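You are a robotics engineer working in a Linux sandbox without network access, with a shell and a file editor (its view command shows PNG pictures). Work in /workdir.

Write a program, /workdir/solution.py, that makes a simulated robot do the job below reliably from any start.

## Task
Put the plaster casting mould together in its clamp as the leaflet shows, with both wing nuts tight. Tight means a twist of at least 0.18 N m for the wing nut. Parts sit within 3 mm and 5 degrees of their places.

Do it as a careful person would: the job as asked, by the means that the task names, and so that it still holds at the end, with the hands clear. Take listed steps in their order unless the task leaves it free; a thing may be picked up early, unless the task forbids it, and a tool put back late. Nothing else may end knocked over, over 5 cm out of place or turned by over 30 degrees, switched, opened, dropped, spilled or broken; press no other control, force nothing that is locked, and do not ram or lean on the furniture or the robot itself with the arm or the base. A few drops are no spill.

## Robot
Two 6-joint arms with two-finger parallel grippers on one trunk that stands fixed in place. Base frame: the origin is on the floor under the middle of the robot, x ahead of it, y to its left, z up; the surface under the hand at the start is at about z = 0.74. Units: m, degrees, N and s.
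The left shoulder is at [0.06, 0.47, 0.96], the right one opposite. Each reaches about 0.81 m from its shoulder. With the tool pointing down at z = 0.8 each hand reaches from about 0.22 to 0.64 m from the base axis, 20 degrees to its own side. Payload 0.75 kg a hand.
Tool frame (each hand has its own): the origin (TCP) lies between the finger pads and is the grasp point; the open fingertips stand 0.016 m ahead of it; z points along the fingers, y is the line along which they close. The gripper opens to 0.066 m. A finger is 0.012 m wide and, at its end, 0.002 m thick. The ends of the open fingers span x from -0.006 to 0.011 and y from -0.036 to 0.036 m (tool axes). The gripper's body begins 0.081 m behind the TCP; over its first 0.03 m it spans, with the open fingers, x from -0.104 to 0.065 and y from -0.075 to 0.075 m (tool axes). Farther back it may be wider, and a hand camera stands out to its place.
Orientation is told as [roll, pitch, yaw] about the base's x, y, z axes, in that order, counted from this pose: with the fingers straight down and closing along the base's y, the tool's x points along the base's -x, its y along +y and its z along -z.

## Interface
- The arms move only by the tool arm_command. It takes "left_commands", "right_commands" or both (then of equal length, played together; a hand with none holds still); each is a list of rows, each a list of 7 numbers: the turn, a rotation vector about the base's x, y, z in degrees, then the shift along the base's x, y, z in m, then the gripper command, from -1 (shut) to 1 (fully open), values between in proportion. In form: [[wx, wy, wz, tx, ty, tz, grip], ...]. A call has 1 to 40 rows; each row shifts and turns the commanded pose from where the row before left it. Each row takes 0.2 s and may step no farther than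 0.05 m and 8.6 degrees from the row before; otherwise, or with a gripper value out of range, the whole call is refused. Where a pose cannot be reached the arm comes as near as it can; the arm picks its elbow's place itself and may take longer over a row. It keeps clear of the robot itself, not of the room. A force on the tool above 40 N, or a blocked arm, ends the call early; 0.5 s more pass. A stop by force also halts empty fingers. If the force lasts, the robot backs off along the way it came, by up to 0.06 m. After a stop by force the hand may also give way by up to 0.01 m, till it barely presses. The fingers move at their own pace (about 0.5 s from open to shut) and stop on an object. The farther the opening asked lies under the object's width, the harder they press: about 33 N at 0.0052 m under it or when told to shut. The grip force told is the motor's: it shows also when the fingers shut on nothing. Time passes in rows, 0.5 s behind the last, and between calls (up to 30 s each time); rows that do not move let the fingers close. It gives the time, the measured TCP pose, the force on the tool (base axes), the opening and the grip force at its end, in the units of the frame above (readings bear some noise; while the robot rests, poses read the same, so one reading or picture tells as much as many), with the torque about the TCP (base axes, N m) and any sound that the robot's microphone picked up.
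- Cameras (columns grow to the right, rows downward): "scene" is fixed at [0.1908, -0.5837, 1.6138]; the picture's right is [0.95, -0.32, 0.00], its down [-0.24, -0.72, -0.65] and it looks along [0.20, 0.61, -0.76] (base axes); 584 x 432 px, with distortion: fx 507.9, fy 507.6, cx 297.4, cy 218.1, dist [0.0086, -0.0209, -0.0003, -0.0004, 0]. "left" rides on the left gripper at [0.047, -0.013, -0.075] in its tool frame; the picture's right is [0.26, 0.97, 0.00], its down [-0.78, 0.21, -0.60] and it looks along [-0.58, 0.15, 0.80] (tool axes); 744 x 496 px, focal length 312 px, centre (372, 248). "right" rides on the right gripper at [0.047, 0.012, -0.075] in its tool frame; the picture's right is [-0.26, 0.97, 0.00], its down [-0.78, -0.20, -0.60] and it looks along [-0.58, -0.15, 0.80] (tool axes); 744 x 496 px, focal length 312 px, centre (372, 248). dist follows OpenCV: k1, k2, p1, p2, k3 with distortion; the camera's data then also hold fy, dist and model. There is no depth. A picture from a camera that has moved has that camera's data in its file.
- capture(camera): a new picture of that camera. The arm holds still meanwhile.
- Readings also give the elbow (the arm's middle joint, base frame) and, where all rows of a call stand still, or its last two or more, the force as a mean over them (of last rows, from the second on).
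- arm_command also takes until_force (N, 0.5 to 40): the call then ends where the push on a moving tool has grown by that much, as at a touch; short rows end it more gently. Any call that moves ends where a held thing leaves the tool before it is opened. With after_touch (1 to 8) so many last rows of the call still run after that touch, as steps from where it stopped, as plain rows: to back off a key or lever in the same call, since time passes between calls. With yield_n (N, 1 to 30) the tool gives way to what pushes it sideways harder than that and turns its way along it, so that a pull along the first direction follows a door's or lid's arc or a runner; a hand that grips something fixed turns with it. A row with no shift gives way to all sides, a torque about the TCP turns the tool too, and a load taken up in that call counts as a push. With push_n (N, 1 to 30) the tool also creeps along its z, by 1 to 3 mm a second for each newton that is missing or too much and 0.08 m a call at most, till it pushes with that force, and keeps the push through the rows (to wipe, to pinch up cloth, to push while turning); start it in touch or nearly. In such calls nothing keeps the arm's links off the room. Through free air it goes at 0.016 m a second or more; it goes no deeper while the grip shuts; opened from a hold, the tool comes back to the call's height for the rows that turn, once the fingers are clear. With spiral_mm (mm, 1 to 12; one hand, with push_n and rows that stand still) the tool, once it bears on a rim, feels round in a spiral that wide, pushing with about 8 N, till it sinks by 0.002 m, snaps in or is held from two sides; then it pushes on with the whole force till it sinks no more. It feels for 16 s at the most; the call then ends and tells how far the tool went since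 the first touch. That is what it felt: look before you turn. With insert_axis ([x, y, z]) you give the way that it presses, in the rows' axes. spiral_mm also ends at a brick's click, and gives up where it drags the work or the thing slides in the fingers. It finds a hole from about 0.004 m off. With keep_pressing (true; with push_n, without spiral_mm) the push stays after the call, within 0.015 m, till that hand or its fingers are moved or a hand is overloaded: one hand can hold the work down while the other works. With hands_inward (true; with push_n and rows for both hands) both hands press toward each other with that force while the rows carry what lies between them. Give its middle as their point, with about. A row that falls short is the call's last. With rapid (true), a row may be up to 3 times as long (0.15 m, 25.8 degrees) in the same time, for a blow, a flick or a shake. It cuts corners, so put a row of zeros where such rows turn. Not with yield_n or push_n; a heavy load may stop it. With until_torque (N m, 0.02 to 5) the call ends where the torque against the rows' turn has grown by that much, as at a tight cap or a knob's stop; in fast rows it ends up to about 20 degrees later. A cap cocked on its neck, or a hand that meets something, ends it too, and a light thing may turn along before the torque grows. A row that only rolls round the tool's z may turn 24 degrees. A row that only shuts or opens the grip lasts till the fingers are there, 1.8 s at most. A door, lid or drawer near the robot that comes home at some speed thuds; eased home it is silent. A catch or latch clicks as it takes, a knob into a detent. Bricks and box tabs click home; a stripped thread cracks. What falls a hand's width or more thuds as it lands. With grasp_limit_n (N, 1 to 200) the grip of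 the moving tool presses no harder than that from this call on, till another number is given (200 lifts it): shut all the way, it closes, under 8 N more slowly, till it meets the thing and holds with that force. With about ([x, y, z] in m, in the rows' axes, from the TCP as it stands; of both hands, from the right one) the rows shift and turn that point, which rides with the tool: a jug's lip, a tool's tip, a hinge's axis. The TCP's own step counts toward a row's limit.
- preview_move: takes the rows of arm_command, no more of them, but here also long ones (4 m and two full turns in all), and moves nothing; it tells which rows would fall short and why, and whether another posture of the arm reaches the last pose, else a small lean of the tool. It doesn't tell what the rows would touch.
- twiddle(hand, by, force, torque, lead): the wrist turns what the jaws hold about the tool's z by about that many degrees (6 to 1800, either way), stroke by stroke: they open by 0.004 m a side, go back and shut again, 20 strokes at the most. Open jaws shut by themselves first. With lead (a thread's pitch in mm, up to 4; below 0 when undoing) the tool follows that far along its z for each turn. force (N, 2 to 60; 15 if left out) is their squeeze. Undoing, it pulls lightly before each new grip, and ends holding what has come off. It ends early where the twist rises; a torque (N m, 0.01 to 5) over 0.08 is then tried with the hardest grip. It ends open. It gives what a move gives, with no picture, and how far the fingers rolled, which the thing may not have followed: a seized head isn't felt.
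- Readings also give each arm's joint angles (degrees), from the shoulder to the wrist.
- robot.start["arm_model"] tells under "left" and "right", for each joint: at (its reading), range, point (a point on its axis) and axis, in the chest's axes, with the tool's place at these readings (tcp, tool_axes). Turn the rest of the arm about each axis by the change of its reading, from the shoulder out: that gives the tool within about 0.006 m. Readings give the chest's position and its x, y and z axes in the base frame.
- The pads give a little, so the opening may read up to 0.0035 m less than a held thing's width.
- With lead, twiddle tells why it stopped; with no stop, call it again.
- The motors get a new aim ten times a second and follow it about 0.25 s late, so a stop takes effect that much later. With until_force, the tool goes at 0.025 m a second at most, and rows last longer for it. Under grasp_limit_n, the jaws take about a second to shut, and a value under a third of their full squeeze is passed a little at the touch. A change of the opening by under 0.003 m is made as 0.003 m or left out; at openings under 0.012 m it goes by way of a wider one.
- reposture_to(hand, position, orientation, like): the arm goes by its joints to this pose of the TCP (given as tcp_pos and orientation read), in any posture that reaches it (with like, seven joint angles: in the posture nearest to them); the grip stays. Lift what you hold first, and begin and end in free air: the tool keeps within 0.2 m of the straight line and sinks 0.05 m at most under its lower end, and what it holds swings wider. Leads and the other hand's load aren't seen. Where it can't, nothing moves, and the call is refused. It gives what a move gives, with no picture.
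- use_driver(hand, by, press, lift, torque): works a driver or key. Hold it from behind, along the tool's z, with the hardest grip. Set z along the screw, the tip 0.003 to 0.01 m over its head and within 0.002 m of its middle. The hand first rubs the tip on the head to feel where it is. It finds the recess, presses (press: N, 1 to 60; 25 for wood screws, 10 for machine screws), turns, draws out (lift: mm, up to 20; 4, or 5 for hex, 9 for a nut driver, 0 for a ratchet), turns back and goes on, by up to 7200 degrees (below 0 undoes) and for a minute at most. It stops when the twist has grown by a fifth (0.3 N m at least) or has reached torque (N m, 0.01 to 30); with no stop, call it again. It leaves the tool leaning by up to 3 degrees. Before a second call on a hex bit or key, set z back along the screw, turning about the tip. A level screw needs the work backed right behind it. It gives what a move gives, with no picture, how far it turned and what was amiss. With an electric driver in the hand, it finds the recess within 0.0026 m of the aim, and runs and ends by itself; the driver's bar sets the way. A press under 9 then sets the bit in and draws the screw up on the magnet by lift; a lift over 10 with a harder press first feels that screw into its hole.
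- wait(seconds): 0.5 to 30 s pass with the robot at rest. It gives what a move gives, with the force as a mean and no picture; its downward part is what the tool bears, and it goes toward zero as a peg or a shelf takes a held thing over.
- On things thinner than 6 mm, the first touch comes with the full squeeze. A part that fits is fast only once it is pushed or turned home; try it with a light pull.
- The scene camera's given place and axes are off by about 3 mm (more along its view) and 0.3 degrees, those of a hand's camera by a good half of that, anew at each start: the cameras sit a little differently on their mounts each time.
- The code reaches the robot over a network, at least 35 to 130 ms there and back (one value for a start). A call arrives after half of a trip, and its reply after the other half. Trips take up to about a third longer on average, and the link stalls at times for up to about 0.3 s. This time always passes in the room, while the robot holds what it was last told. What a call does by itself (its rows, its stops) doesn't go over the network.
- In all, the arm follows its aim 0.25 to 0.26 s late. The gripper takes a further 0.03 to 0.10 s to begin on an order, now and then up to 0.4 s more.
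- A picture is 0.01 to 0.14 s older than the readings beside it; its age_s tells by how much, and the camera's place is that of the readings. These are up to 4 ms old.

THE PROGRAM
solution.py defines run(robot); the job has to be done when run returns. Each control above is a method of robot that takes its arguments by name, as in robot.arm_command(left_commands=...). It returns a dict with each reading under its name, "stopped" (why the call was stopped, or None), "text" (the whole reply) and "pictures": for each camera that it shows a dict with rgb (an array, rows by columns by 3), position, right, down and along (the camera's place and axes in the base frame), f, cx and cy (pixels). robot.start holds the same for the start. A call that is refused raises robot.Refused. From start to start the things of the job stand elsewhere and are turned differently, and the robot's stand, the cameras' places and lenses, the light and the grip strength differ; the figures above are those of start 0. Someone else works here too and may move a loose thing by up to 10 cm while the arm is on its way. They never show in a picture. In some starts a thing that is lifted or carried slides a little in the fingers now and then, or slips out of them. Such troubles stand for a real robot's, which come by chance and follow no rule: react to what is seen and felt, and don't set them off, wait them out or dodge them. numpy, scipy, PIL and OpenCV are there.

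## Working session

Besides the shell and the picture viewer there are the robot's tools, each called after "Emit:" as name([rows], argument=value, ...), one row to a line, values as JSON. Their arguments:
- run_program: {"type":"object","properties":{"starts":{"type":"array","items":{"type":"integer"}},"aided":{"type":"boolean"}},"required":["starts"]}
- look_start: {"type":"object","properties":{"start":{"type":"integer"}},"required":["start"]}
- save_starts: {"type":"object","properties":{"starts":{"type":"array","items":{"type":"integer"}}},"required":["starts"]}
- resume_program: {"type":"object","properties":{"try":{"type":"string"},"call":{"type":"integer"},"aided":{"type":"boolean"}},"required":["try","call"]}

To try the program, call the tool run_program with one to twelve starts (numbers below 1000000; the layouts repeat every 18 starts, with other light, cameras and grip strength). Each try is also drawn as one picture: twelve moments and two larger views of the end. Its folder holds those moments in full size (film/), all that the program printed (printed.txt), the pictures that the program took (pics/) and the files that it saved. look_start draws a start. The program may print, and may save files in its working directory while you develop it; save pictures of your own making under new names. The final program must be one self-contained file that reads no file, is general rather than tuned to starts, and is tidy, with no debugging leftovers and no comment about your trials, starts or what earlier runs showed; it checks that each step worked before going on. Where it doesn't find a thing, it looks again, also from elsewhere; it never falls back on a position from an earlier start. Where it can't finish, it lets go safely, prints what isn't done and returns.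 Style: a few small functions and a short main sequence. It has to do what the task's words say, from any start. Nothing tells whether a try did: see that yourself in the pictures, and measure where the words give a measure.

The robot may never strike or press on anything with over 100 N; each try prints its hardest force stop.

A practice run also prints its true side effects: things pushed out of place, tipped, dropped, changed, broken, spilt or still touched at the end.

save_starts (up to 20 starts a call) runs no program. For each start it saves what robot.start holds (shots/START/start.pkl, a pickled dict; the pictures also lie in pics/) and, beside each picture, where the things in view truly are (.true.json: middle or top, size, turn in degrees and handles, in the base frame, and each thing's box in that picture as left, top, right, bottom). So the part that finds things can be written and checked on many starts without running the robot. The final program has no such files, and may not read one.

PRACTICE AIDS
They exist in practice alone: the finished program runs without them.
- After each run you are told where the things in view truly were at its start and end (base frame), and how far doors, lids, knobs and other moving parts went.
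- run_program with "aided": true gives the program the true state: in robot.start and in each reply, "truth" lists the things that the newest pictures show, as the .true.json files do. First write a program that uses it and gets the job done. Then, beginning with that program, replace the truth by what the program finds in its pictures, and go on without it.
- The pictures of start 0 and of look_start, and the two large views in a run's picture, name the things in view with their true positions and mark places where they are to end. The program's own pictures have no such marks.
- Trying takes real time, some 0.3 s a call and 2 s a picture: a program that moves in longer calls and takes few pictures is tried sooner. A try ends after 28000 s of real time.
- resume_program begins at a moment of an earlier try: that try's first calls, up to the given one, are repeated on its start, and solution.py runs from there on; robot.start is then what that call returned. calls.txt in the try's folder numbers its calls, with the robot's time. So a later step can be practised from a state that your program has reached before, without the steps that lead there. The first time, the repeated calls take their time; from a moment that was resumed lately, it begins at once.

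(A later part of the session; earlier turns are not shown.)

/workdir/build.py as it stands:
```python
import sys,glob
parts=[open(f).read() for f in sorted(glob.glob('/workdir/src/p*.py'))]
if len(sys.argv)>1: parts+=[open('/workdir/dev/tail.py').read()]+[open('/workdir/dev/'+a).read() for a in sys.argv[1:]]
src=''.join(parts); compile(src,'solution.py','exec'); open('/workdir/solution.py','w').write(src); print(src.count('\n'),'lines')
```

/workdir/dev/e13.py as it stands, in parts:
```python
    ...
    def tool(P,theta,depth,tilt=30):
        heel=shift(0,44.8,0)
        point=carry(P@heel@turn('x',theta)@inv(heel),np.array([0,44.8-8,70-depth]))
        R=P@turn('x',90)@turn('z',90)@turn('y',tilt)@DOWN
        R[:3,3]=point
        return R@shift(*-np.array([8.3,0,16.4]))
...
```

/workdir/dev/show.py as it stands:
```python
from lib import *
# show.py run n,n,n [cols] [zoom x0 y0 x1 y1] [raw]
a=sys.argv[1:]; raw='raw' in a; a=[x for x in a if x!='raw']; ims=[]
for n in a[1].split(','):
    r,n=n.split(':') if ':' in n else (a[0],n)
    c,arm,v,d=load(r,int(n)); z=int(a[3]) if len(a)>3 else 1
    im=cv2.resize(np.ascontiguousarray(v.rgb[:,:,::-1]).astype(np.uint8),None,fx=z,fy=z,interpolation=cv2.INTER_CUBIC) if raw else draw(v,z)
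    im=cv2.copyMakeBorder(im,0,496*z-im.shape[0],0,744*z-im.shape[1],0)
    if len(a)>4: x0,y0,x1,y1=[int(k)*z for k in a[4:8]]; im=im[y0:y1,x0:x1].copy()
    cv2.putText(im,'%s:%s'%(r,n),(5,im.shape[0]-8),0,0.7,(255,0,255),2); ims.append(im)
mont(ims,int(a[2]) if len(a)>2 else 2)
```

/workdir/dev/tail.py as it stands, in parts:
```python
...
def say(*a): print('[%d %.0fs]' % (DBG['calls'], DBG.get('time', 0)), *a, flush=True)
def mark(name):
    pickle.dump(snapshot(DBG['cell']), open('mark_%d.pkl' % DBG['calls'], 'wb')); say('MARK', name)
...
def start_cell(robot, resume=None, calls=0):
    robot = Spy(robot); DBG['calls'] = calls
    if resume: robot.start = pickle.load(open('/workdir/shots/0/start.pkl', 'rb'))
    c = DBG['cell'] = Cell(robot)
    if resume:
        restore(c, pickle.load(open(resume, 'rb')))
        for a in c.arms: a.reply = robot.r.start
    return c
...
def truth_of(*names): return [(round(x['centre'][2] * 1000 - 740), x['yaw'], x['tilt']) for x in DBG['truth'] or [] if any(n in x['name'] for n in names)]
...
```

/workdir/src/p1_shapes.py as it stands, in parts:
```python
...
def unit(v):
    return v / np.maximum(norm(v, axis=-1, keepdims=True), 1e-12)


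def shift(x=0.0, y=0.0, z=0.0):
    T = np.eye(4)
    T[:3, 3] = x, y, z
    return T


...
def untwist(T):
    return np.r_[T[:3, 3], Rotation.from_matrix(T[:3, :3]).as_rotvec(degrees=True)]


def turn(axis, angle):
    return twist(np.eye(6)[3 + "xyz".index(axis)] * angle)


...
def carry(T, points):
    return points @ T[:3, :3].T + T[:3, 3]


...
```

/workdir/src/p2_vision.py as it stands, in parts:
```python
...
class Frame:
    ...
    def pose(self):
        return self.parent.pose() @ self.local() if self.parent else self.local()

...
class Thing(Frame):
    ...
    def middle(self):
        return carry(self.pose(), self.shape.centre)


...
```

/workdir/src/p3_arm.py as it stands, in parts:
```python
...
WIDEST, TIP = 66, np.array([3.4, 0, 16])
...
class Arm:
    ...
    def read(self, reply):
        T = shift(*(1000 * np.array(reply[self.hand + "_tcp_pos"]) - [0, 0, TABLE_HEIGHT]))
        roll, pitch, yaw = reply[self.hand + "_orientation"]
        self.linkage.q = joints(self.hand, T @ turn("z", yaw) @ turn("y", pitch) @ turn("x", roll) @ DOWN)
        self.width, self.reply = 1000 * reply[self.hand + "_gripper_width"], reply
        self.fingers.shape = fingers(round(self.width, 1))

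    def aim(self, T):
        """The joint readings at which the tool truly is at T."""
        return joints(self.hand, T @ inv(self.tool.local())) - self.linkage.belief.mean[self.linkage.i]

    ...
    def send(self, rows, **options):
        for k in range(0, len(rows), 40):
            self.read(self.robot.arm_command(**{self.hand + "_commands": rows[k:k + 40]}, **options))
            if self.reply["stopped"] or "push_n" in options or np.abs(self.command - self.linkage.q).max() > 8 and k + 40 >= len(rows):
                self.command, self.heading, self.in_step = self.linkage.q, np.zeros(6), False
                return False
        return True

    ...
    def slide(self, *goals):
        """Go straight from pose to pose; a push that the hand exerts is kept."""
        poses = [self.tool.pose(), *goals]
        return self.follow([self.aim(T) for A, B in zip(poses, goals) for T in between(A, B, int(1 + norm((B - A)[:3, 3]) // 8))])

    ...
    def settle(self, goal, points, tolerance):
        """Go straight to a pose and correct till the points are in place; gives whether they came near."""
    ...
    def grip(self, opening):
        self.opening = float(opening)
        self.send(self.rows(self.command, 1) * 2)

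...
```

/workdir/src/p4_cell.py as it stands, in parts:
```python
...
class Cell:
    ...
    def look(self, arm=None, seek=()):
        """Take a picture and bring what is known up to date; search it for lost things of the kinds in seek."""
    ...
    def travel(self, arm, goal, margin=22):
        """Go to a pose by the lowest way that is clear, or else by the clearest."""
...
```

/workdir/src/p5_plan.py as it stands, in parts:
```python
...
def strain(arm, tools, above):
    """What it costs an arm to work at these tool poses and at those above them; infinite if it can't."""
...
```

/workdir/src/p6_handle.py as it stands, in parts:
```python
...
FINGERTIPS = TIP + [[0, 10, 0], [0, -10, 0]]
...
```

```bash
cd /workdir/runs; f(){ awk -F'[[ ]' -v a=$2 -v b=$3 '$2>=a && $2<=b' 025_start$1/printed.txt | sed 's/  */ /g; s/\(sc [0-9]\.[0-9][0-9]\)[0-9]*/\1/; s/ jump.*//; s/ [0-9]*s\]/]/' | cut -c1-170; echo; }; f 24 28 97; f 24 136 156; f 25 168 187
```

```text
[28] look 10 left le69 fo84 co98
[28] held w 41.0 sc 0.83 [ 9.9 0.1 30.7 -8.2 13.8 -60.1] err [1.7 0.3 0.6]
[28] PICK foot left t-15 s0 l0 w42 w 41.0 in hand [ 0.8 -0. -0.8 -0.3 0.4 -0.4] score 0.84
[28] PLACE foot foot [ 0. 0. 18. 0. 0. 0.] cost 0.0
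[32] look 11 left cl100 le69 fo82 ba100 si?34 si97 nu83
[33] look 12 right cl87 le69 fo65 co97 si100 si? si100
[33] held w 41.0 sc 0.73 [ 10. 0.1 30.9 -8.3 13.8 -60. ] off [ 1.6 2.8 22.5] rot [-0.5 -0.7 -0.2] err [2.9 0.3 1. ]
[34] settle 1 calls miss [ 0.8 -1.9 1. ] max 2.3 q [ 47. 61. 40. 3. 66. -14.]
[35] look 13 left cl96 le69 fo84 ba96 si?26 si95 nu71
[36] look 14 right cl71 le69 fo52 co98 si96 si? si99
[36] held w 41.0 sc 0.67 [ 10. 0.1 30.8 -8.3 13.9 -59.9] off [-1. 1.8 14.1] rot [ 0.3 0.1 -0.1] err [2.7 0.8 0.6]
[41] settle 5 calls miss [-0.3 -0.9 0.1] max 1.3 q [ 47. 61. 40. 3. 66. -13.]
[43] look 15 left cl96 le69 fo84 ba90 si? si100
[44] look 16 right cl76 le69 fo74 co84 ba59 si93 si? si100
[44] held w 41.0 sc 0.74 [ 10. 0.1 30.7 -8.4 13.9 -59.9] off [-0.2 -1.1 5.2] rot [-0. -0. 0.] err [ 2.8 -0.2 -0.3]
[46] look 17 left cl98 le69 fo84 ba93 si? si100
[47] look 18 right cl82 le69 fo94 co92 ba64 si93 si? si99
[47] held w 41.0 sc 0.93 [ 10.2 0.2 30.7 -9. 14.3 -59.6] off [ 0.9 -0.6 3. ] rot [ 0.3 -0.5 -0.1] err [2.9 0.1 0.5]
[49] look 19 left cl81 le69 fo85 ba92 si? si100
[50] look 20 right cl86 le69 fo91 co95 ba67 si93 si? si97
[50] held w 41.0 sc 0.91 [ 10.3 0.3 30.6 -9.6 14.2 -59.7] off [ 1. -0.6 2.7] rot [ 0.2 -0.8 -0.1] err [3. 0. 0.2]
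[53] look 21 left cl95 le69 fo52 ba100 si?34 si65 nu88
[54] look 22 right cl85 le69 fo34 co93 si98 si? si99
[54] held w 41.0 sc 0.42 [ 8.9 0.1 30.8 -6.2 10. -59.8] off [ 2.1 -2.4 27.3] rot [-3.8 -2.9 -0.3] err [ 2.6 0.2 -3.2]
[57] settle 3 calls miss [-1.8 -0.8 -3.7] max 2.5 q [ 47. 70. 21. 2. 80. -12.]
[58] look 23 left cl99 le69 fo84 ba98 si?33 si99 nu73
[59] look 24 right cl79 le69 fo55 co95 si96 si? si100
[59] held w 41.0 sc 0.68 [ 8.9 0.1 30.9 -6.4 9.9 -59.8] off [ 0.7 2.3 18.1] rot [ 0.2 -0.3 0.2] err [ 3.3 -0.5 0.6]
[67] settle 8 calls miss [ 1.3 -1.9 2.2] max 2.7 q [ 47. 70. 22. 3. 79. -12.]
[69] look 25 left cl100 le69 fo82 ba98 si?27 si97
[70] look 26 right cl68 le69 fo50 co90 si94 si? si98
[70] held w 41.0 sc 0.67 [ 9. 0.2 30.7 -6.8 10.6 -59.4] off [ 1.7 -0.3 13.5] rot [ 0.2 -0.1 -0.3] err [ 4.6 -1.4 1. ]
[72] look 27 left cl95 le69 fo83 si? si97
[73] look 28 right cl86 le69 fo96 co92 ba58 si97 si? si100
[73] held w 41.0 sc 0.96 [ 8.9 0.2 30.7 -6.7 10.1 -59.4] off [-1.1 -1.6 4. ] rot [-0.1 -0.1 -0.1] err [ 3.8 -0.6 -0.5]
[76] look 29 left cl95 le69 fo83 ba91 si?31 si98
[77] look 30 right cl75 le69 fo50 co91 si97 si? si97
[77] held w 41.0 sc 0.68 [ 8.9 0.1 30.7 -6.4 10.2 -59.4] off [-4.4 3.1 14.4] rot [ 1. 1.2 -0.5] err [ 3.9 -2.2 0.8]
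[80] settle 3 calls miss [-0.9 1.8 -0.9] max 2.1 q [ 47. 70. 21. 3. 79. -12.]
[81] look 31 left cl99 le69 fo82 ba96 si?32 si96 nu100
[82] look 32 right cl70 le69 fo47 co95 si97 si? si97
[82] held w 41.0 sc 0.63 [ 8.9 0.1 30.7 -6.5 10.2 -59.3] off [ 0.5 -1.3 16. ] rot [-0.6 0.1 -0. ] err [ 3.6 -1.3 -0.5]
[86] settle 4 calls miss [ 0.2 0.9 -0.4] max 1.1 q [ 47. 71. 20. 3. 79. -12.]
[88] look 33 left cl99 le69 fo83 si? si100
[89] look 34 right cl76 le69 fo96 co92 ba72 si97 si? si100
[89] held w 41.0 sc 0.95 [ 8.9 0.2 30.5 -7. 10.4 -59. ] off [-0.5 0.4 0. ] rot [ 0.2 -0.2 -0.2] err [ 3.6 -0.8 0.5]
[92] look 35 left cl94 le69 fo100 ba100 si100 si93 si98 nu97
[93] look 36 right cl76 le69 fo94 co93 ba74 si98 si99
[93] PLACED foot off [-0.6 0.3 0. 0. -0. -0. ] score 0.94 
[93] MARK placed
[93] PLAN side at [ 520.3 -195.7 35. ] right t-35 s0 l0 w15 cost 3.3 seat margin 5 0.4s
[97] look 37 right cl76 le69 fo93 ba95 si96 si100

[136] look 50 right le69 si78 nu?0
[136] held w 20.0 sc 0.78 [ -37.4 37.1 52.5 68.8 -5.4 -162. ] err [ 2.3 0.6 -0.1]
[136] PICK side right t45 s0 l0 w15 w 20.0 in hand [ 1.9 -2.9 0.2 -4.7 -1. 2.3] score 0.78
[136] PLACE side left side [ 0. 0. 14. 0. 0. 0.] cost 0.0
[141] look 51 right cl76 le69 fo84 ba99 si65 si100 nu?
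[142] look 52 left cl82 le69 fo82 ba95 si83 si100 nu87 nu91
[142] held w 19.7 sc 0.72 [ -38.5 36.2 52.2 69.4 -4.5 -160.9] off [-0.3 9.8 21.4] rot [ 1.1 1. -1. ] err [ 4.3 -0.8 0.4]
[143] settle 1 calls miss [-1.5 -1.5 2.1] max 2.3 q [ 63. 56. 53. -53. 53. -101.]
[144] look 53 right cl76 le69 fo86 ba97 si61 si100
[145] look 54 left cl79 le69 fo80 ba94 si61 si100 nu87 nu94
[145] held w 19.7 sc 0.74 [ -43.4 32.5 55.2 70.8 -1.4 -159.6] off [-2.4 9.3 7.5] rot [2. 1.5 0.2] err [ 3.6 2.3 -3.6]
[146] settle 1 calls miss [-0.7 -0.4 -2. ] max 1.1 q [ 64. 56. 53. -55. 55. -101.]
[148] look 55 right cl71 le69 fo89 ba87 si60 si95
[149] look 56 left cl79 le69 fo82 ba94 si52 si100 si33 nu84 nu91
[149] held w 19.7 sc 0.72 [ -49. 29.3 59.7 72.6 0.5 -158.7] off [-2.7 5.3 -8.7] rot [1.1 0.9 0.8] err [ 3.6 3.9 -10.7]
[152] look 57 right cl94 le69 fo83 ba98 si100 si100
[153] look 58 left cl81 le69 fo90 ba95 si100 si100 nu85 nu87
[153] PLACED side off [ 0.7 -0.2 0. 0. 0. 0.4] score 1.00 
[153] MARK placed
[153] PLAN side at [ 577.3 -312.6 35. ] right t10 s0 l0 w15 cost 1.6 seat margin 5 0.1s

[168] look 57 left le80 si93 si81 si96 nu?
[168] held w 16.2 sc 0.96 [ 22.3 -36.2 67. -0.2 20. 1.3] err [-1.9 -2.5 0.5]
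[168] PICK side left t-20 s0 l0 w15 w 16.2 in hand [-0.6 0.4 -0.6 0.1 -0. 1.3] score 0.96
[168] PLACE side left side [ 0. 0. 14. 0. 0. 0.] cost 0.0
[172] look 58 left cl83 le80 fo67 ba88 si65 si68 nu?
[173] look 59 right cl89 le80 fo78 co88 ba84 si58 si81 nu?
[173] held w 16.2 sc 0.81 [ 22.6 -35.9 67.3 -0.5 20. 1.5] off [ 4.2 11.7 25.2] rot [ 0.1 -0.4 0.4] err [ 0.7 -6. 0.2]
[175] settle 2 calls miss [ 0.1 -1.2 2. ] max 1.5 q [ 35. 51. 51. -11. 64. 43.]
[176] look 60 left cl81 le80 fo72 ba93 si45 si74 nu?
[177] look 61 right cl91 le80 fo90 co85 ba81 si66 si84 nu?
[177] held w 16.2 sc 0.84 [ 23. -36.2 66.7 -0.3 20.3 1.3] off [-0.8 6.2 13. ] rot [-0.3 0.6 0.1] err [ 0.3 -7.3 0. ]
[179] settle 2 calls miss [ 1.5 -0.2 -0.9] max 1.6 q [ 35. 51. 51. -12. 64. 44.]
[181] look 62 left cl86 le80 fo73 ba89 si64 nu?
[182] look 63 right cl91 le80 fo96 co88 ba83 si71 si14 nu?
[182] held w 16.2 sc 0.51 [ 24.2 -33.6 77.2 0.9 22.8 0.5] off [ 2.2 2.5 -10.2] rot [-1.1 2.5 0.8] err [ 3.6 -3.4 -10.2]
[185] look 64 left cl91 le80 fo84 ba86 si80 si100 nu?
[186] look 65 right cl92 le80 fo97 co88 ba76 si73 si73 nu?
[186] PLACED side off [ 0.1 0.2 -0. 0. -0. -0. ] score 0.73 
[186] MARK placed
[186] PLAN side at [525.2 -56.2 35. ] left t-40 s0 l0 w15 cost 2.6 seat margin 5 0.2s
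```

```bash
cd /workdir/dev; python show.py 25.24 17,18,19,20,21,22 2
```

```text
(no output)
```

View /tmp/a.png

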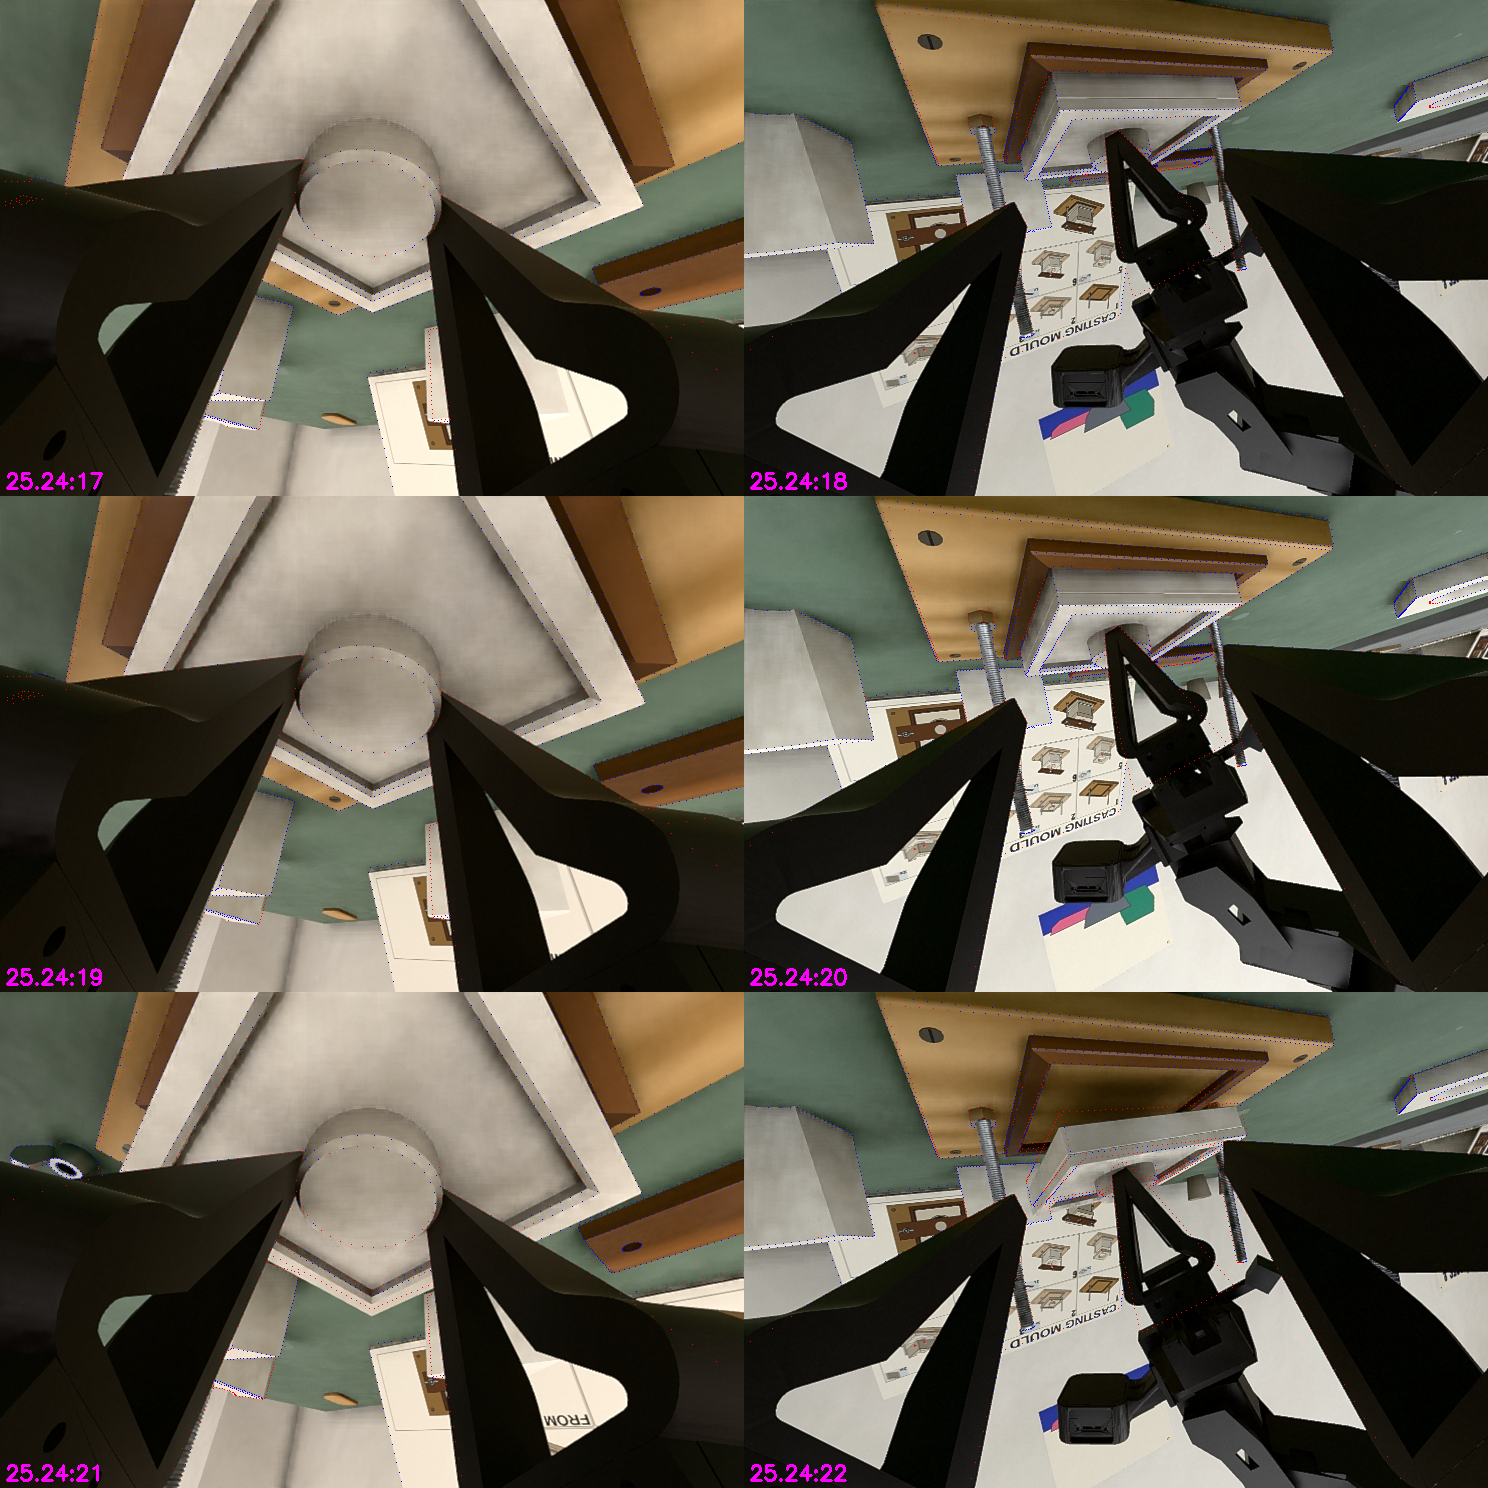

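```bash
cd /workdir/runs; f(){ awk -F'[[ ]' -v a=$2 -v b=$3 '$2>=a && $2<=b' 025_start$1/printed.txt | sed 's/  */ /g; s/\(sc [0-9]\.[0-9][0-9]\)[0-9]*/\1/; s/ [0-9]*s\]/]/' | cut -c1-170; echo; }; f 21 18 33; f 19 278 298; f 30 163 186; ls 025_start19/look* | tail -12 | tr '\n' ' ';  ls 025_start30/look* | tail -12 | tr '\n' ' '; ls 024_start28/look* | tail -3
```

```text
[18] look 7 right cl94 le79 fo76 ba97 si84 si87 jump [-4. -0.5 -0.6 -0.2 0.1 0.1] 0.7s
[18] MARK surveyed
[18] PLAN foot at [504.6 153.6 14.5] left t-50 s0 l0 w42 cost 5.3 seat margin 1 4.4s
[22] look 8 left cl69 le79 fo79 si93 si50 si95 nu87 jump [-2.8 1.6 -1.3 0.2 0.5 0.1] 2.3s
[22] PLAN foot at [561.4 152.2 14.5] left t-55 s0 l0 w42 cost 9.1 seat margin 5 1.4s
[26] look 9 left cl74 le79 fo95 co78 ba83 jump [ 0. -0.8 1.3 -0.4 0.2 0.2] 0.6s
[28] settle 2 calls miss [-1.4 -0.2 0.7] max 1.5 q [ 38. 42. 103. -126. 26. 143.]
[29] look 10 left le79 fo86 co69 ba61 jump [ 0.1 0.9 -1. 0.1 -0.1 0. ] 0.5s
[30] settle 1 calls miss [ 0.2 0.3 -0.1] max 0.3 q [ 38. 45. 99. -126. 25. 142.]
[33] look 11 left le79 fo69 jump [ 0.1 0.1 -1.3 0. -0. -0.1] 0.4s
[33] held w 41.0 sc 0.69 [ 21.7 0.5 25.3 -13.6 53.2 -27.9] err [ 1.5 3.2 -0.2]
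[33] PICK foot left t-55 s0 l0 w42 w 41.0 in hand [ 0.3 0.9 1.2 0.4 -0.7 -0.4] score 0.69
[33] PLACE foot foot [ 0. 0. 18. 0. 0. 0.] cost 0.0

[278] look 101 right cl70 le81 fo84 co97 ba60 si86 jump [-0.2 -0.1 0.3 -0. -0. 0. ] 0.9s
[278] PLACED collar off [ -1.9 0.1 0. 0. -0. 180. ] score 0.97 
[278] MARK placed
[278] PLAN bar at [662.4 419.8 6. ] left t-45 s0 l0 w50 cost 4.9 seat margin 5 1.0s
[282] look 102 left le81 ba88 jump [-1.4 0.6 -0.8 -0. 0.1 0.2] 2.1s
[282] PLAN bar at [692.9 477.7 6. ] left t-45 s0 l0 w50 cost 4.8 seat margin 5 0.8s
[285] look 103 left le81 ba?46 jump [-0.3 -1.8 0.1 -0.3 0. -0. ] 1.2s
[287] look 104 scene cl87 le81 fo75 co99 ba90 nu71 nu75 0.7s
[287] PLAN bar at [701.8 502.7 6. ] left t-45 s0 l0 w50 cost 4.8 seat margin 5 0.9s
[290] look 105 left le81 ba94 jump [ 0.1 0.1 -0.1 -0.1 0.1 0.1] 0.3s
[291] settle 1 calls miss [0.4 2. 1. ] max 2.1 q [ 11. 59. 60. -51. 55. 97.]
[292] look 106 left le81 ba90 jump [-0.5 -0.7 0.2 -0.1 0. 0. ] 0.3s
[295] settle 3 calls miss [-0.8 -0.4 1.6] max 1.1 q [ 9. 63. 56. -49. 54. 95.]
[298] look 107 left le81 ba57 jump [-0.6 -0.9 -0.2 -0.1 0.1 0.1] 0.2s
[298] held w 49.3 sc 0.57 [ -3.5 -0.1 29. -34.7 34.5 -84.8] err [ 6.2 -1.6 -0.1]
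[298] PICK bar left t-45 s0 l0 w50 w 49.3 in hand [-0.8 -0.1 -2.5 0. -0.8 0.3] score 0.57
[298] PLACE bar bar [ 0. 0. 118. 0. 0. 0.] cost 0.0

[164] look 63 right cl93 le79 fo90 si92 si96 si76 jump [-0.6 1.9 1.6 -0.2 0.1 -0.1] 0.9s
[165] look 64 left cl84 le79 fo89 si97 si77 si69 si100 nu72 jump [ 0.1 0.2 0.5 -0. 0. -0. ] 0.9s
[165] PLACED side off [ 0.2 -0.6 0. 0. 0. -0.4] score 1.00 
[165] MARK placed
[165] PLAN side at [ 709.5 -339.8 35. ] right t-25 s0 l-10 w15 cost 9.0 SPOT margin 5 1.4s
[169] look 65 right le79 si92 jump [1.9 0. 1.5 0.1 0.2 0.4] 0.3s
[170] settle 1 calls miss [-0.2 -0.2 -3.3] max 1.2 q [ 4. 63. 33. 23. 67. -81.]
[171] look 66 right le79 si88 jump [ 0.7 1.5 0.7 -0.1 0.1 0.1] 0.4s
[172] STOPPED stopped in row 4 (right hand): the force on the tool passed its limit at 40 N (the readings are from after the stop); the commanded pose is now the measured
[172] settle 1 calls miss [-10. 1.4 -51.2] max 20.7 q [ 5. 64. 26. 23. 69. -80.]
[173] PLAN side at [ 712.4 -341. 35. ] right t-15 s0 l-15 w15 cost 9.4 SPOT margin 5 1.4s
[177] look 67 right le79 si99 jump [0.6 1.4 1. 0. 0.1 0.1] 0.3s
[179] settle 2 calls miss [-0.5 1.6 -0.5] max 1.8 q [ 8. 58. 42. 11. 59. -74.]
[180] look 68 right le79 si90 jump [ 0.8 1.5 0.5 -0.1 0.1 0.1] 0.3s
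[183] settle 3 calls miss [ 0.2 -0.8 -0.9] max 1.0 q [ 9. 62. 37. 11. 60. -74.]
[186] look 69 right le79 si33 jump [ 0.4 1.5 1. -0.1 0.1 0.1] 0.3s
[186] held w 15.6 sc 0.75 [ 20.4 -30.8 72.6 -5.9 13.7 -1.9] err [-8.9 -0.6 1.9]
[186] PICK side right t-15 s0 l-15 w15 w 15.6 in hand [ 5.4 3.3 0.2 8.5 -1.6 -4.8] score 0.76
[186] PLACE side spot [ 595. -280.1 0. 0. 0. 0. ] cost 3.0

025_start19/look_061.pkl 025_start19/look_062.pkl 025_start19/look_063.pkl 025_start19/look_064.pkl 025_start19/look_065.pkl 025_start19/look_066.pkl 025_start19/look_067.pkl 025_start19/look_069.pkl 025_start19/look_076.pkl 025_start19/look_077.pkl 025_start19/look_078.pkl 025_start19/look_104.pkl 025_start30/look_054.pkl 025_start30/look_055.pkl 025_start30/look_056.pkl 025_start30/look_057.pkl 025_start30/look_058.pkl 025_start30/look_059.pkl 025_start30/look_060.pkl 025_start30/look_061.pkl 025_start30/look_062.pkl 025_start30/look_063.pkl 025_start30/look_064.pkl 025_start30/look_073.pkl 024_start28/look_200.pkl
024_start28/look_203.pkl
024_start28/look_212.pkl
```

```bash
cd /workdir; cat > dev/e14.py <<'EOF'
def run(robot):
    c=start_cell(robot,'/workdir/runs/027_start22/mark_161.pkl',161)
    for a in c.arms:
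        a.read(robot.start); a.command=a.linkage.q; a.in_step=False
    a=c.arms[1]
    th=min([t for t in c.things if t.kind=='side'],key=lambda t:norm(t.middle()[:2]-[364,-143]))
    P=th.pose()
    A,B=np.array([0,22.5,8.]),np.array([0,37,73.])
    y=unit(B-A); z=np.array([0,y[2],-y[1]])
    def frame(s):
        G=np.eye(4); G[:3,1]=s*y; G[:3,2]=z; G[:3,0]=np.cross(s*y,z); G[:3,3]=(A+B)/2
        return G@shift(*-TIP)
    heel=shift(0,44.8,0)
    def part(P,yaw,theta):
        m=shift(*carry(P,th.shape.centre))
        return m@turn('z',yaw)@inv(m)@P@heel@turn('x',theta)@inv(heel)
    for s in (1,-1): say(s,[a.aim(part(P,*k)@frame(s)).round() for k in ((0,0),(120,0),(120,75))])
    G=min((frame(s) for s in (1,-1)),key=lambda G:max(abs(a.aim(part(P,*k)@G)[5]) for k in ((0,0),(120,0),(120,75))))
    a.opening=66
    c.travel(a,P@G@shift(z=-45))
    for back in (20,2):
        c.look(a); P=th.pose()
        a.settle(P@G@shift(z=-back),FINGERTIPS,1.5)
    c.look(a)
    a.slide(shift(z=-25)@a.tool.pose())
    say('pressed',a.reply['right_contact_force'],untwist(inv(P@G)@a.tool.pose()))
    a.opening=0.
    a.send(a.rows(a.command,1)*8,grasp_limit_n=4)
    say('w',a.width,a.reply['right_grasp_force'],a.reply['right_contact_force'])
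    c.look(a); say(truth_of('side'))
    T0=a.tool.pose(); G2=inv(P)@T0
    sag=a.command-a.linkage.q
    for k,way in enumerate([[(y,0) for y in range(10,121,10)],[(120,t) for t in range(5,26,5)],[(120,t) for t in range(30,51,5)],[(120,t) for t in range(55,76,5)]]):
        rows=[]
        for w in way: rows+=a.rows(a.aim(shift(z=-25)@part(P,*w)@G2),0.8)
        a.send(rows)
        c.look(a); say(k,truth_of('side'),a.reply['right_contact_force'],'w',a.width,untwist(inv(part(P,*w)@G2)@a.tool.pose()))
    a.send(a.rows(a.aim(a.tool.pose()),0.3))
    a.grip(66)
    a.slide(a.tool.pose()@shift(z=-40)); c.look(a); say(truth_of('side'))
    mark('end')
EOF
python build.py e14.py
```

```text
1595 lines
```

Emit:
resume_program(try="027_start22", call=161, aided=true)

```text
start 22: the program ran to its end; ended at 378 s after 23 calls; force stops 1, the hardest at 40 N; side effects: mould side3 is still touched; picture: runs/031_start22/film.png
truly, at the start (base frame, m): mould foot middle [0.351, 0.371, 0.754], turned -149.0 degrees; mould side middle [0.571, -0.103, 0.775], turned 55.0 degrees; mould side middle [0.397, 0.222, 0.775], turned -6.0 degrees; mould side middle [0.486, 0.025, 0.775], turned 168.0 degrees; mould side middle [0.385, -0.091, 0.775], turned 62.0 degrees; pouring collar middle [0.39, 0.63, 0.751], turned -61.0 degrees; clamp bar middle [0.683, 0.358, 0.746], turned 83.0 degrees; wing nut middle [0.692, 0.111, 0.75], turned 162.0 degrees; wing nut middle [0.405, 0.107, 0.75], turned 135.0 degrees
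truly, at the end (base frame, m): mould foot middle [0.535, 0.249, 0.772], turned -180.0 degrees; mould side middle [0.571, -0.103, 0.775], turned 55.0 degrees; mould side middle [0.535, 0.279, 0.807], turned 180.0 degrees; mould side middle [0.565, 0.249, 0.807], turned 90.0 degrees; mould side middle [0.291, -0.169, 0.755], turned 77.0 degrees; pouring collar middle [0.39, 0.63, 0.751], turned -61.0 degrees; clamp bar middle [0.683, 0.358, 0.746], turned 83.0 degrees; wing nut middle [0.319, 0.002, 0.75], turned -148.0 degrees; wing nut middle [0.405, 0.107, 0.75], turned 135.0 degrees
[161 0s] 1 [array([  42.,   31.,  107.,   15.,   37., -151.]), array([ 45.,  43.,  81.,   2.,  69., 103.]), array([  62.,   32.,  144., -149.,   60.,  -92.])]
[161 0s] -1 [array([ 41.,  32., 105.,  15.,  37.,  29.]), array([ 46.,  44.,  81.,   2.,  69., -76.]), array([  64.,   32.,  143., -147.,   60.,   87.])]
[164 337s] look 1 right le79 si98 si100 jump [-1.4  0.9  0.7  0.1 -0.1  0.1] 0.3s
[166 340s]   settle 2 calls miss [ 1.  -0.3  1.5] max 1.3 q [ 41.  29. 105.  14.  40.  30.]
[167 340s] look 2 right le79 si100 si100 jump [ 0.7  0.1 -0.  -0.   0.   0.1] 0.3s
[168 341s]   settle 1 calls miss [-0.3 -0.2  0.3] max 0.4 q [ 42.  32. 104.  14.  39.  29.]
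[169 341s] look 3 right le79 si100 si99 jump [ 0.6  0.1  0.2 -0.  -0.   0.1] 0.3s
[170 343s] pressed [-9.6, -11.1, 27.5] [-7.   8.   3.9 -1.7 -1.1 -1.1]
[171 350s] w 64.60000000000001 5.2 [-9.0, -9.9, 27.9]
[172 350s] look 4 right le79 si100 si?28 jump [ 1.1 -0.4 -0.1 -0.1 -0.1  0.1] 2.5s
[172 350s] [(35, 55.0, 0), (67, 180.0, 0), (67, 90.0, 0), (15, 1.0, 90)]
[173 354s] STOPPED stopped in row 4 (right hand): the force on the tool passed its limit at 40 N (the readings are from after the stop); the commanded pose is now the measured one
[174 354s] look 5 right le79 si100 si?13 jump [ 0.4 -0.3 -0.3 -0.1 -0.1  0.1] 2.9s
[174 354s] 0 [(35, 55.0, 0), (67, 180.0, 0), (67, 90.0, 0), (15, 7.0, 90)] [-1.9, -1.2, 2.9] w 63.9 [ 15.4 -18.4  -4.7   3.3 -30.1 110. ]
[176 364s] look 6 right cl75 le79 fo83 si?7 si77 jump [ 0.8 -0.8 -1.9 -0.5 -0.3 -0.2] 3.5s
[176 364s] 1 [(35, 55.0, 0), (67, 180.0, 0), (67, 90.0, 0), (15, 81.0, 90)] [-0.5, -0.9, 14.9] w 0.0 [-2.7 -8.7  8.7  1.  -2.2 -0.5]
[178 369s] look 7 right cl77 le79 si? si11 jump [-1.5  0.6  0.  -0.1 -0.3 -0.4] 0.5s
[178 369s] 2 [(35, 55.0, 0), (67, 180.0, 0), (67, 90.0, 0), (15, 78.0, 90)] [3.7, 2.6, 4.2] w 0.0 [ 0.8 -2.8 16.6  0.3 -1.1  0.3]
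[179 372s] TEXT right hand out of reach, approached as far as the arm can: row 4 (row 4: the arm would meet the robot's body; short by 0.004 m and 5.0 degrees)
[180 372s] look 8 right cl66 le79 si? si54 jump [-0.1 -1.7 -0.8  0.1 -0.1  0.1] 0.6s
[180 372s] 3 [(35, 55.0, 0), (67, 180.0, 0), (67, 90.0, 0), (15, 76.0, 90)] [5.7, 3.2, 7.4] w 0.0 [  3.4  -5.8  24.3 -11.6  -1.1   0.8]
[184 378s] look 9 right cl97 le79 co?40 si?0 nu90 nu83 jump [ 1.4 -0.2 -0.5 -0.2  0.   0.2] 7.7s
[184 378s] [(35, 55.0, 0), (67, 180.0, 0), (67, 90.0, 0), (15, 77.0, 90)]
[184 378s] MARK end
```

```bash
cd /workdir; python - <<'EOF'
s=open('dev/e14.py').read()
i=s.index("    for s in (1,-1): say"); j=s.index("    a.opening=66")
s=s[:i]+'''    def cost(s,yaw):
        Ts=np.array([part(P,y,0)@frame(s) for y in np.linspace(0,yaw,8)]+[part(P,yaw,t)@frame(s) for t in range(5,76,5)])
        q=a.aim(Ts)
        return strain(a,Ts,Ts).max()+abs(yaw)/60+np.abs(np.diff(q[8:],axis=0)).max()/10
    best=sorted((float(cost(s,y)),s,y) for s in (1,-1) for y in range(-180,181,10))
    say(best[:6]); _,s,Y=best[0]; G=frame(s)
    say([a.aim(part(P,*k)@G).round() for k in ((0,0),(Y,0),(Y,40),(Y,75))])
'''+s[j:]
s=s.replace("shift(z=-25)","shift(z=-10)").replace("[(y,0) for y in range(10,121,10)]","[(y,0) for y in np.linspace(0,Y,10)[1:]]").replace("(120,t)","(Y,t)")
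open('dev/e14.py','w').write(s)
EOF
python build.py e14.py
```

```text
1600 lines
```

Emit:
resume_program(try="027_start22", call=161, aided=true)

```text
start 22: the program ran to its end; ended at 378 s after 25 calls; force stops 0; side effects: none; picture: runs/032_start22/film.png
truly, at the start (base frame, m): mould foot middle [0.351, 0.371, 0.754], turned -149.0 degrees; mould side middle [0.571, -0.103, 0.775], turned 55.0 degrees; mould side middle [0.397, 0.222, 0.775], turned -6.0 degrees; mould side middle [0.486, 0.025, 0.775], turned 168.0 degrees; mould side middle [0.385, -0.091, 0.775], turned 62.0 degrees; pouring collar middle [0.39, 0.63, 0.751], turned -61.0 degrees; clamp bar middle [0.683, 0.358, 0.746], turned 83.0 degrees; wing nut middle [0.692, 0.111, 0.75], turned 162.0 degrees; wing nut middle [0.405, 0.107, 0.75], turned 135.0 degrees
truly, at the end (base frame, m): mould foot middle [0.535, 0.249, 0.772], turned -180.0 degrees; mould side middle [0.571, -0.103, 0.775], turned 55.0 degrees; mould side middle [0.535, 0.279, 0.807], turned 180.0 degrees; mould side middle [0.565, 0.249, 0.807], turned 90.0 degrees; mould side middle [0.371, -0.133, 0.755], turned 37.0 degrees; pouring collar middle [0.39, 0.63, 0.751], turned -61.0 degrees; clamp bar middle [0.683, 0.358, 0.746], turned 83.0 degrees; wing nut middle [0.301, 0.019, 0.747], turned -110.0 degrees; wing nut middle [0.405, 0.107, 0.75], turned 135.0 degrees
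[161 0s] [(1.547060693635895, -1, 30), (1.7461326307266072, -1, 40), (1.9694074635037224, -1, 50), (2.2857949417072585, -1, 60), (2.7072804691123444, -1, 70), (3.265933651252424, -1, 80)]
[161 0s] [array([ 41.,  32., 105.,  15.,  37.,  29.]), array([40., 35., 98., 16., 47., -2.]), array([ 60.,  43.,  82., -27.,  72.,  41.]), array([ 70.,  66.,  54., -47., 106.,  46.])]
[164 337s] look 1 right le79 si99 si100 jump [-1.4  0.9  0.7  0.1 -0.1  0.1] 0.3s
[167 341s]   settle 3 calls miss [ 0.5 -1.5  1.5] max 1.6 q [ 41.  29. 105.  14.  39.  29.]
[168 341s] look 2 right le79 si100 si100 jump [ 0.8 -0.2 -0.3 -0.1  0.   0. ] 0.2s
[170 343s]   settle 2 calls miss [-0.7  0.1  1.4] max 0.8 q [ 42.  32. 105.  14.  38.  29.]
[171 343s] look 3 right le79 si100 si100 jump [ 0.3  0.1 -0.2  0.   0.   0.1] 0.2s
[172 345s] pressed [-4.8, -8.3, 14.9] [-3.5  2.4  2.1 -0.6 -0.5 -0.3]
[173 352s] w 60.699999999999996 5.4 [-3.2, -5.8, 11.8]
[174 352s] look 4 right le79 si100 si?25 jump [ 0.8 -0.2 -0.4 -0.  -0.1  0.1] 2.4s
[174 352s] [(35, 55.0, 0), (67, 180.0, 0), (67, 90.0, 0), (15, 1.0, 90)]
[176 357s] look 5 right le79 si100 si?41 nu96 jump [ 0.2 -0.3 -0.2 -0.1 -0.   0. ] 3.1s
[176 357s] 0 [(35, 55.0, 0), (67, 180.0, 0), (67, 90.0, 0), (15, 15.0, 90)] [0.8, -1.2, 13.3] w 59.5 [-9.3 -4.5 -0.1 -0.6 -1.9  1.9]
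[178 362s] look 6 right le79 si?21 jump [ 0.2 -0.8 -0.9  0.1 -0.  -0. ] 3.1s
[178 362s] 1 [(35, 55.0, 0), (67, 180.0, 0), (67, 90.0, 0), (15, 16.0, 90)] [4.5, 1.9, 10.2] w 35.8 [-6.6 -2.4  4.3 -0.4 -1.2  0.8]
[180 367s] look 7 right le79 si?34 jump [ 0.3 -1.  -0.1 -0.  -0.1 -0. ] 4.4s
[180 367s] 2 [(35, 55.0, 0), (67, 180.0, 0), (67, 90.0, 0), (15, 16.0, 90)] [-2.3, -6.7, 3.4] w 0.0 [ 4.9  4.5 17.6  0.4  1.1 -0.2]
[182 373s] look 8 right le79 si? jump [ 0.9 -1.6  0.7 -0.1 -0.2 -0.1] 0.2s
[182 373s] 3 [(35, 55.0, 0), (67, 180.0, 0), (67, 90.0, 0), (15, 13.0, 90)] [-3.0, -5.3, 1.3] w 0.0 [ 4.4  9.6  7.3  0.5  0.3 -0.9]
[186 378s] look 9 right le79 si100 si?19 jump [-0.1 -0.3 -0.  -0.3 -0.2  0.7] 4.8s
[186 378s] [(35, 55.0, 0), (67, 180.0, 0), (67, 90.0, 0), (15, 37.0, 90)]
[186 378s] MARK end
```

```bash
cd /workdir/dev; python show.py 32 3,4,5,6,7,9 2
```

```text
(no output)
```

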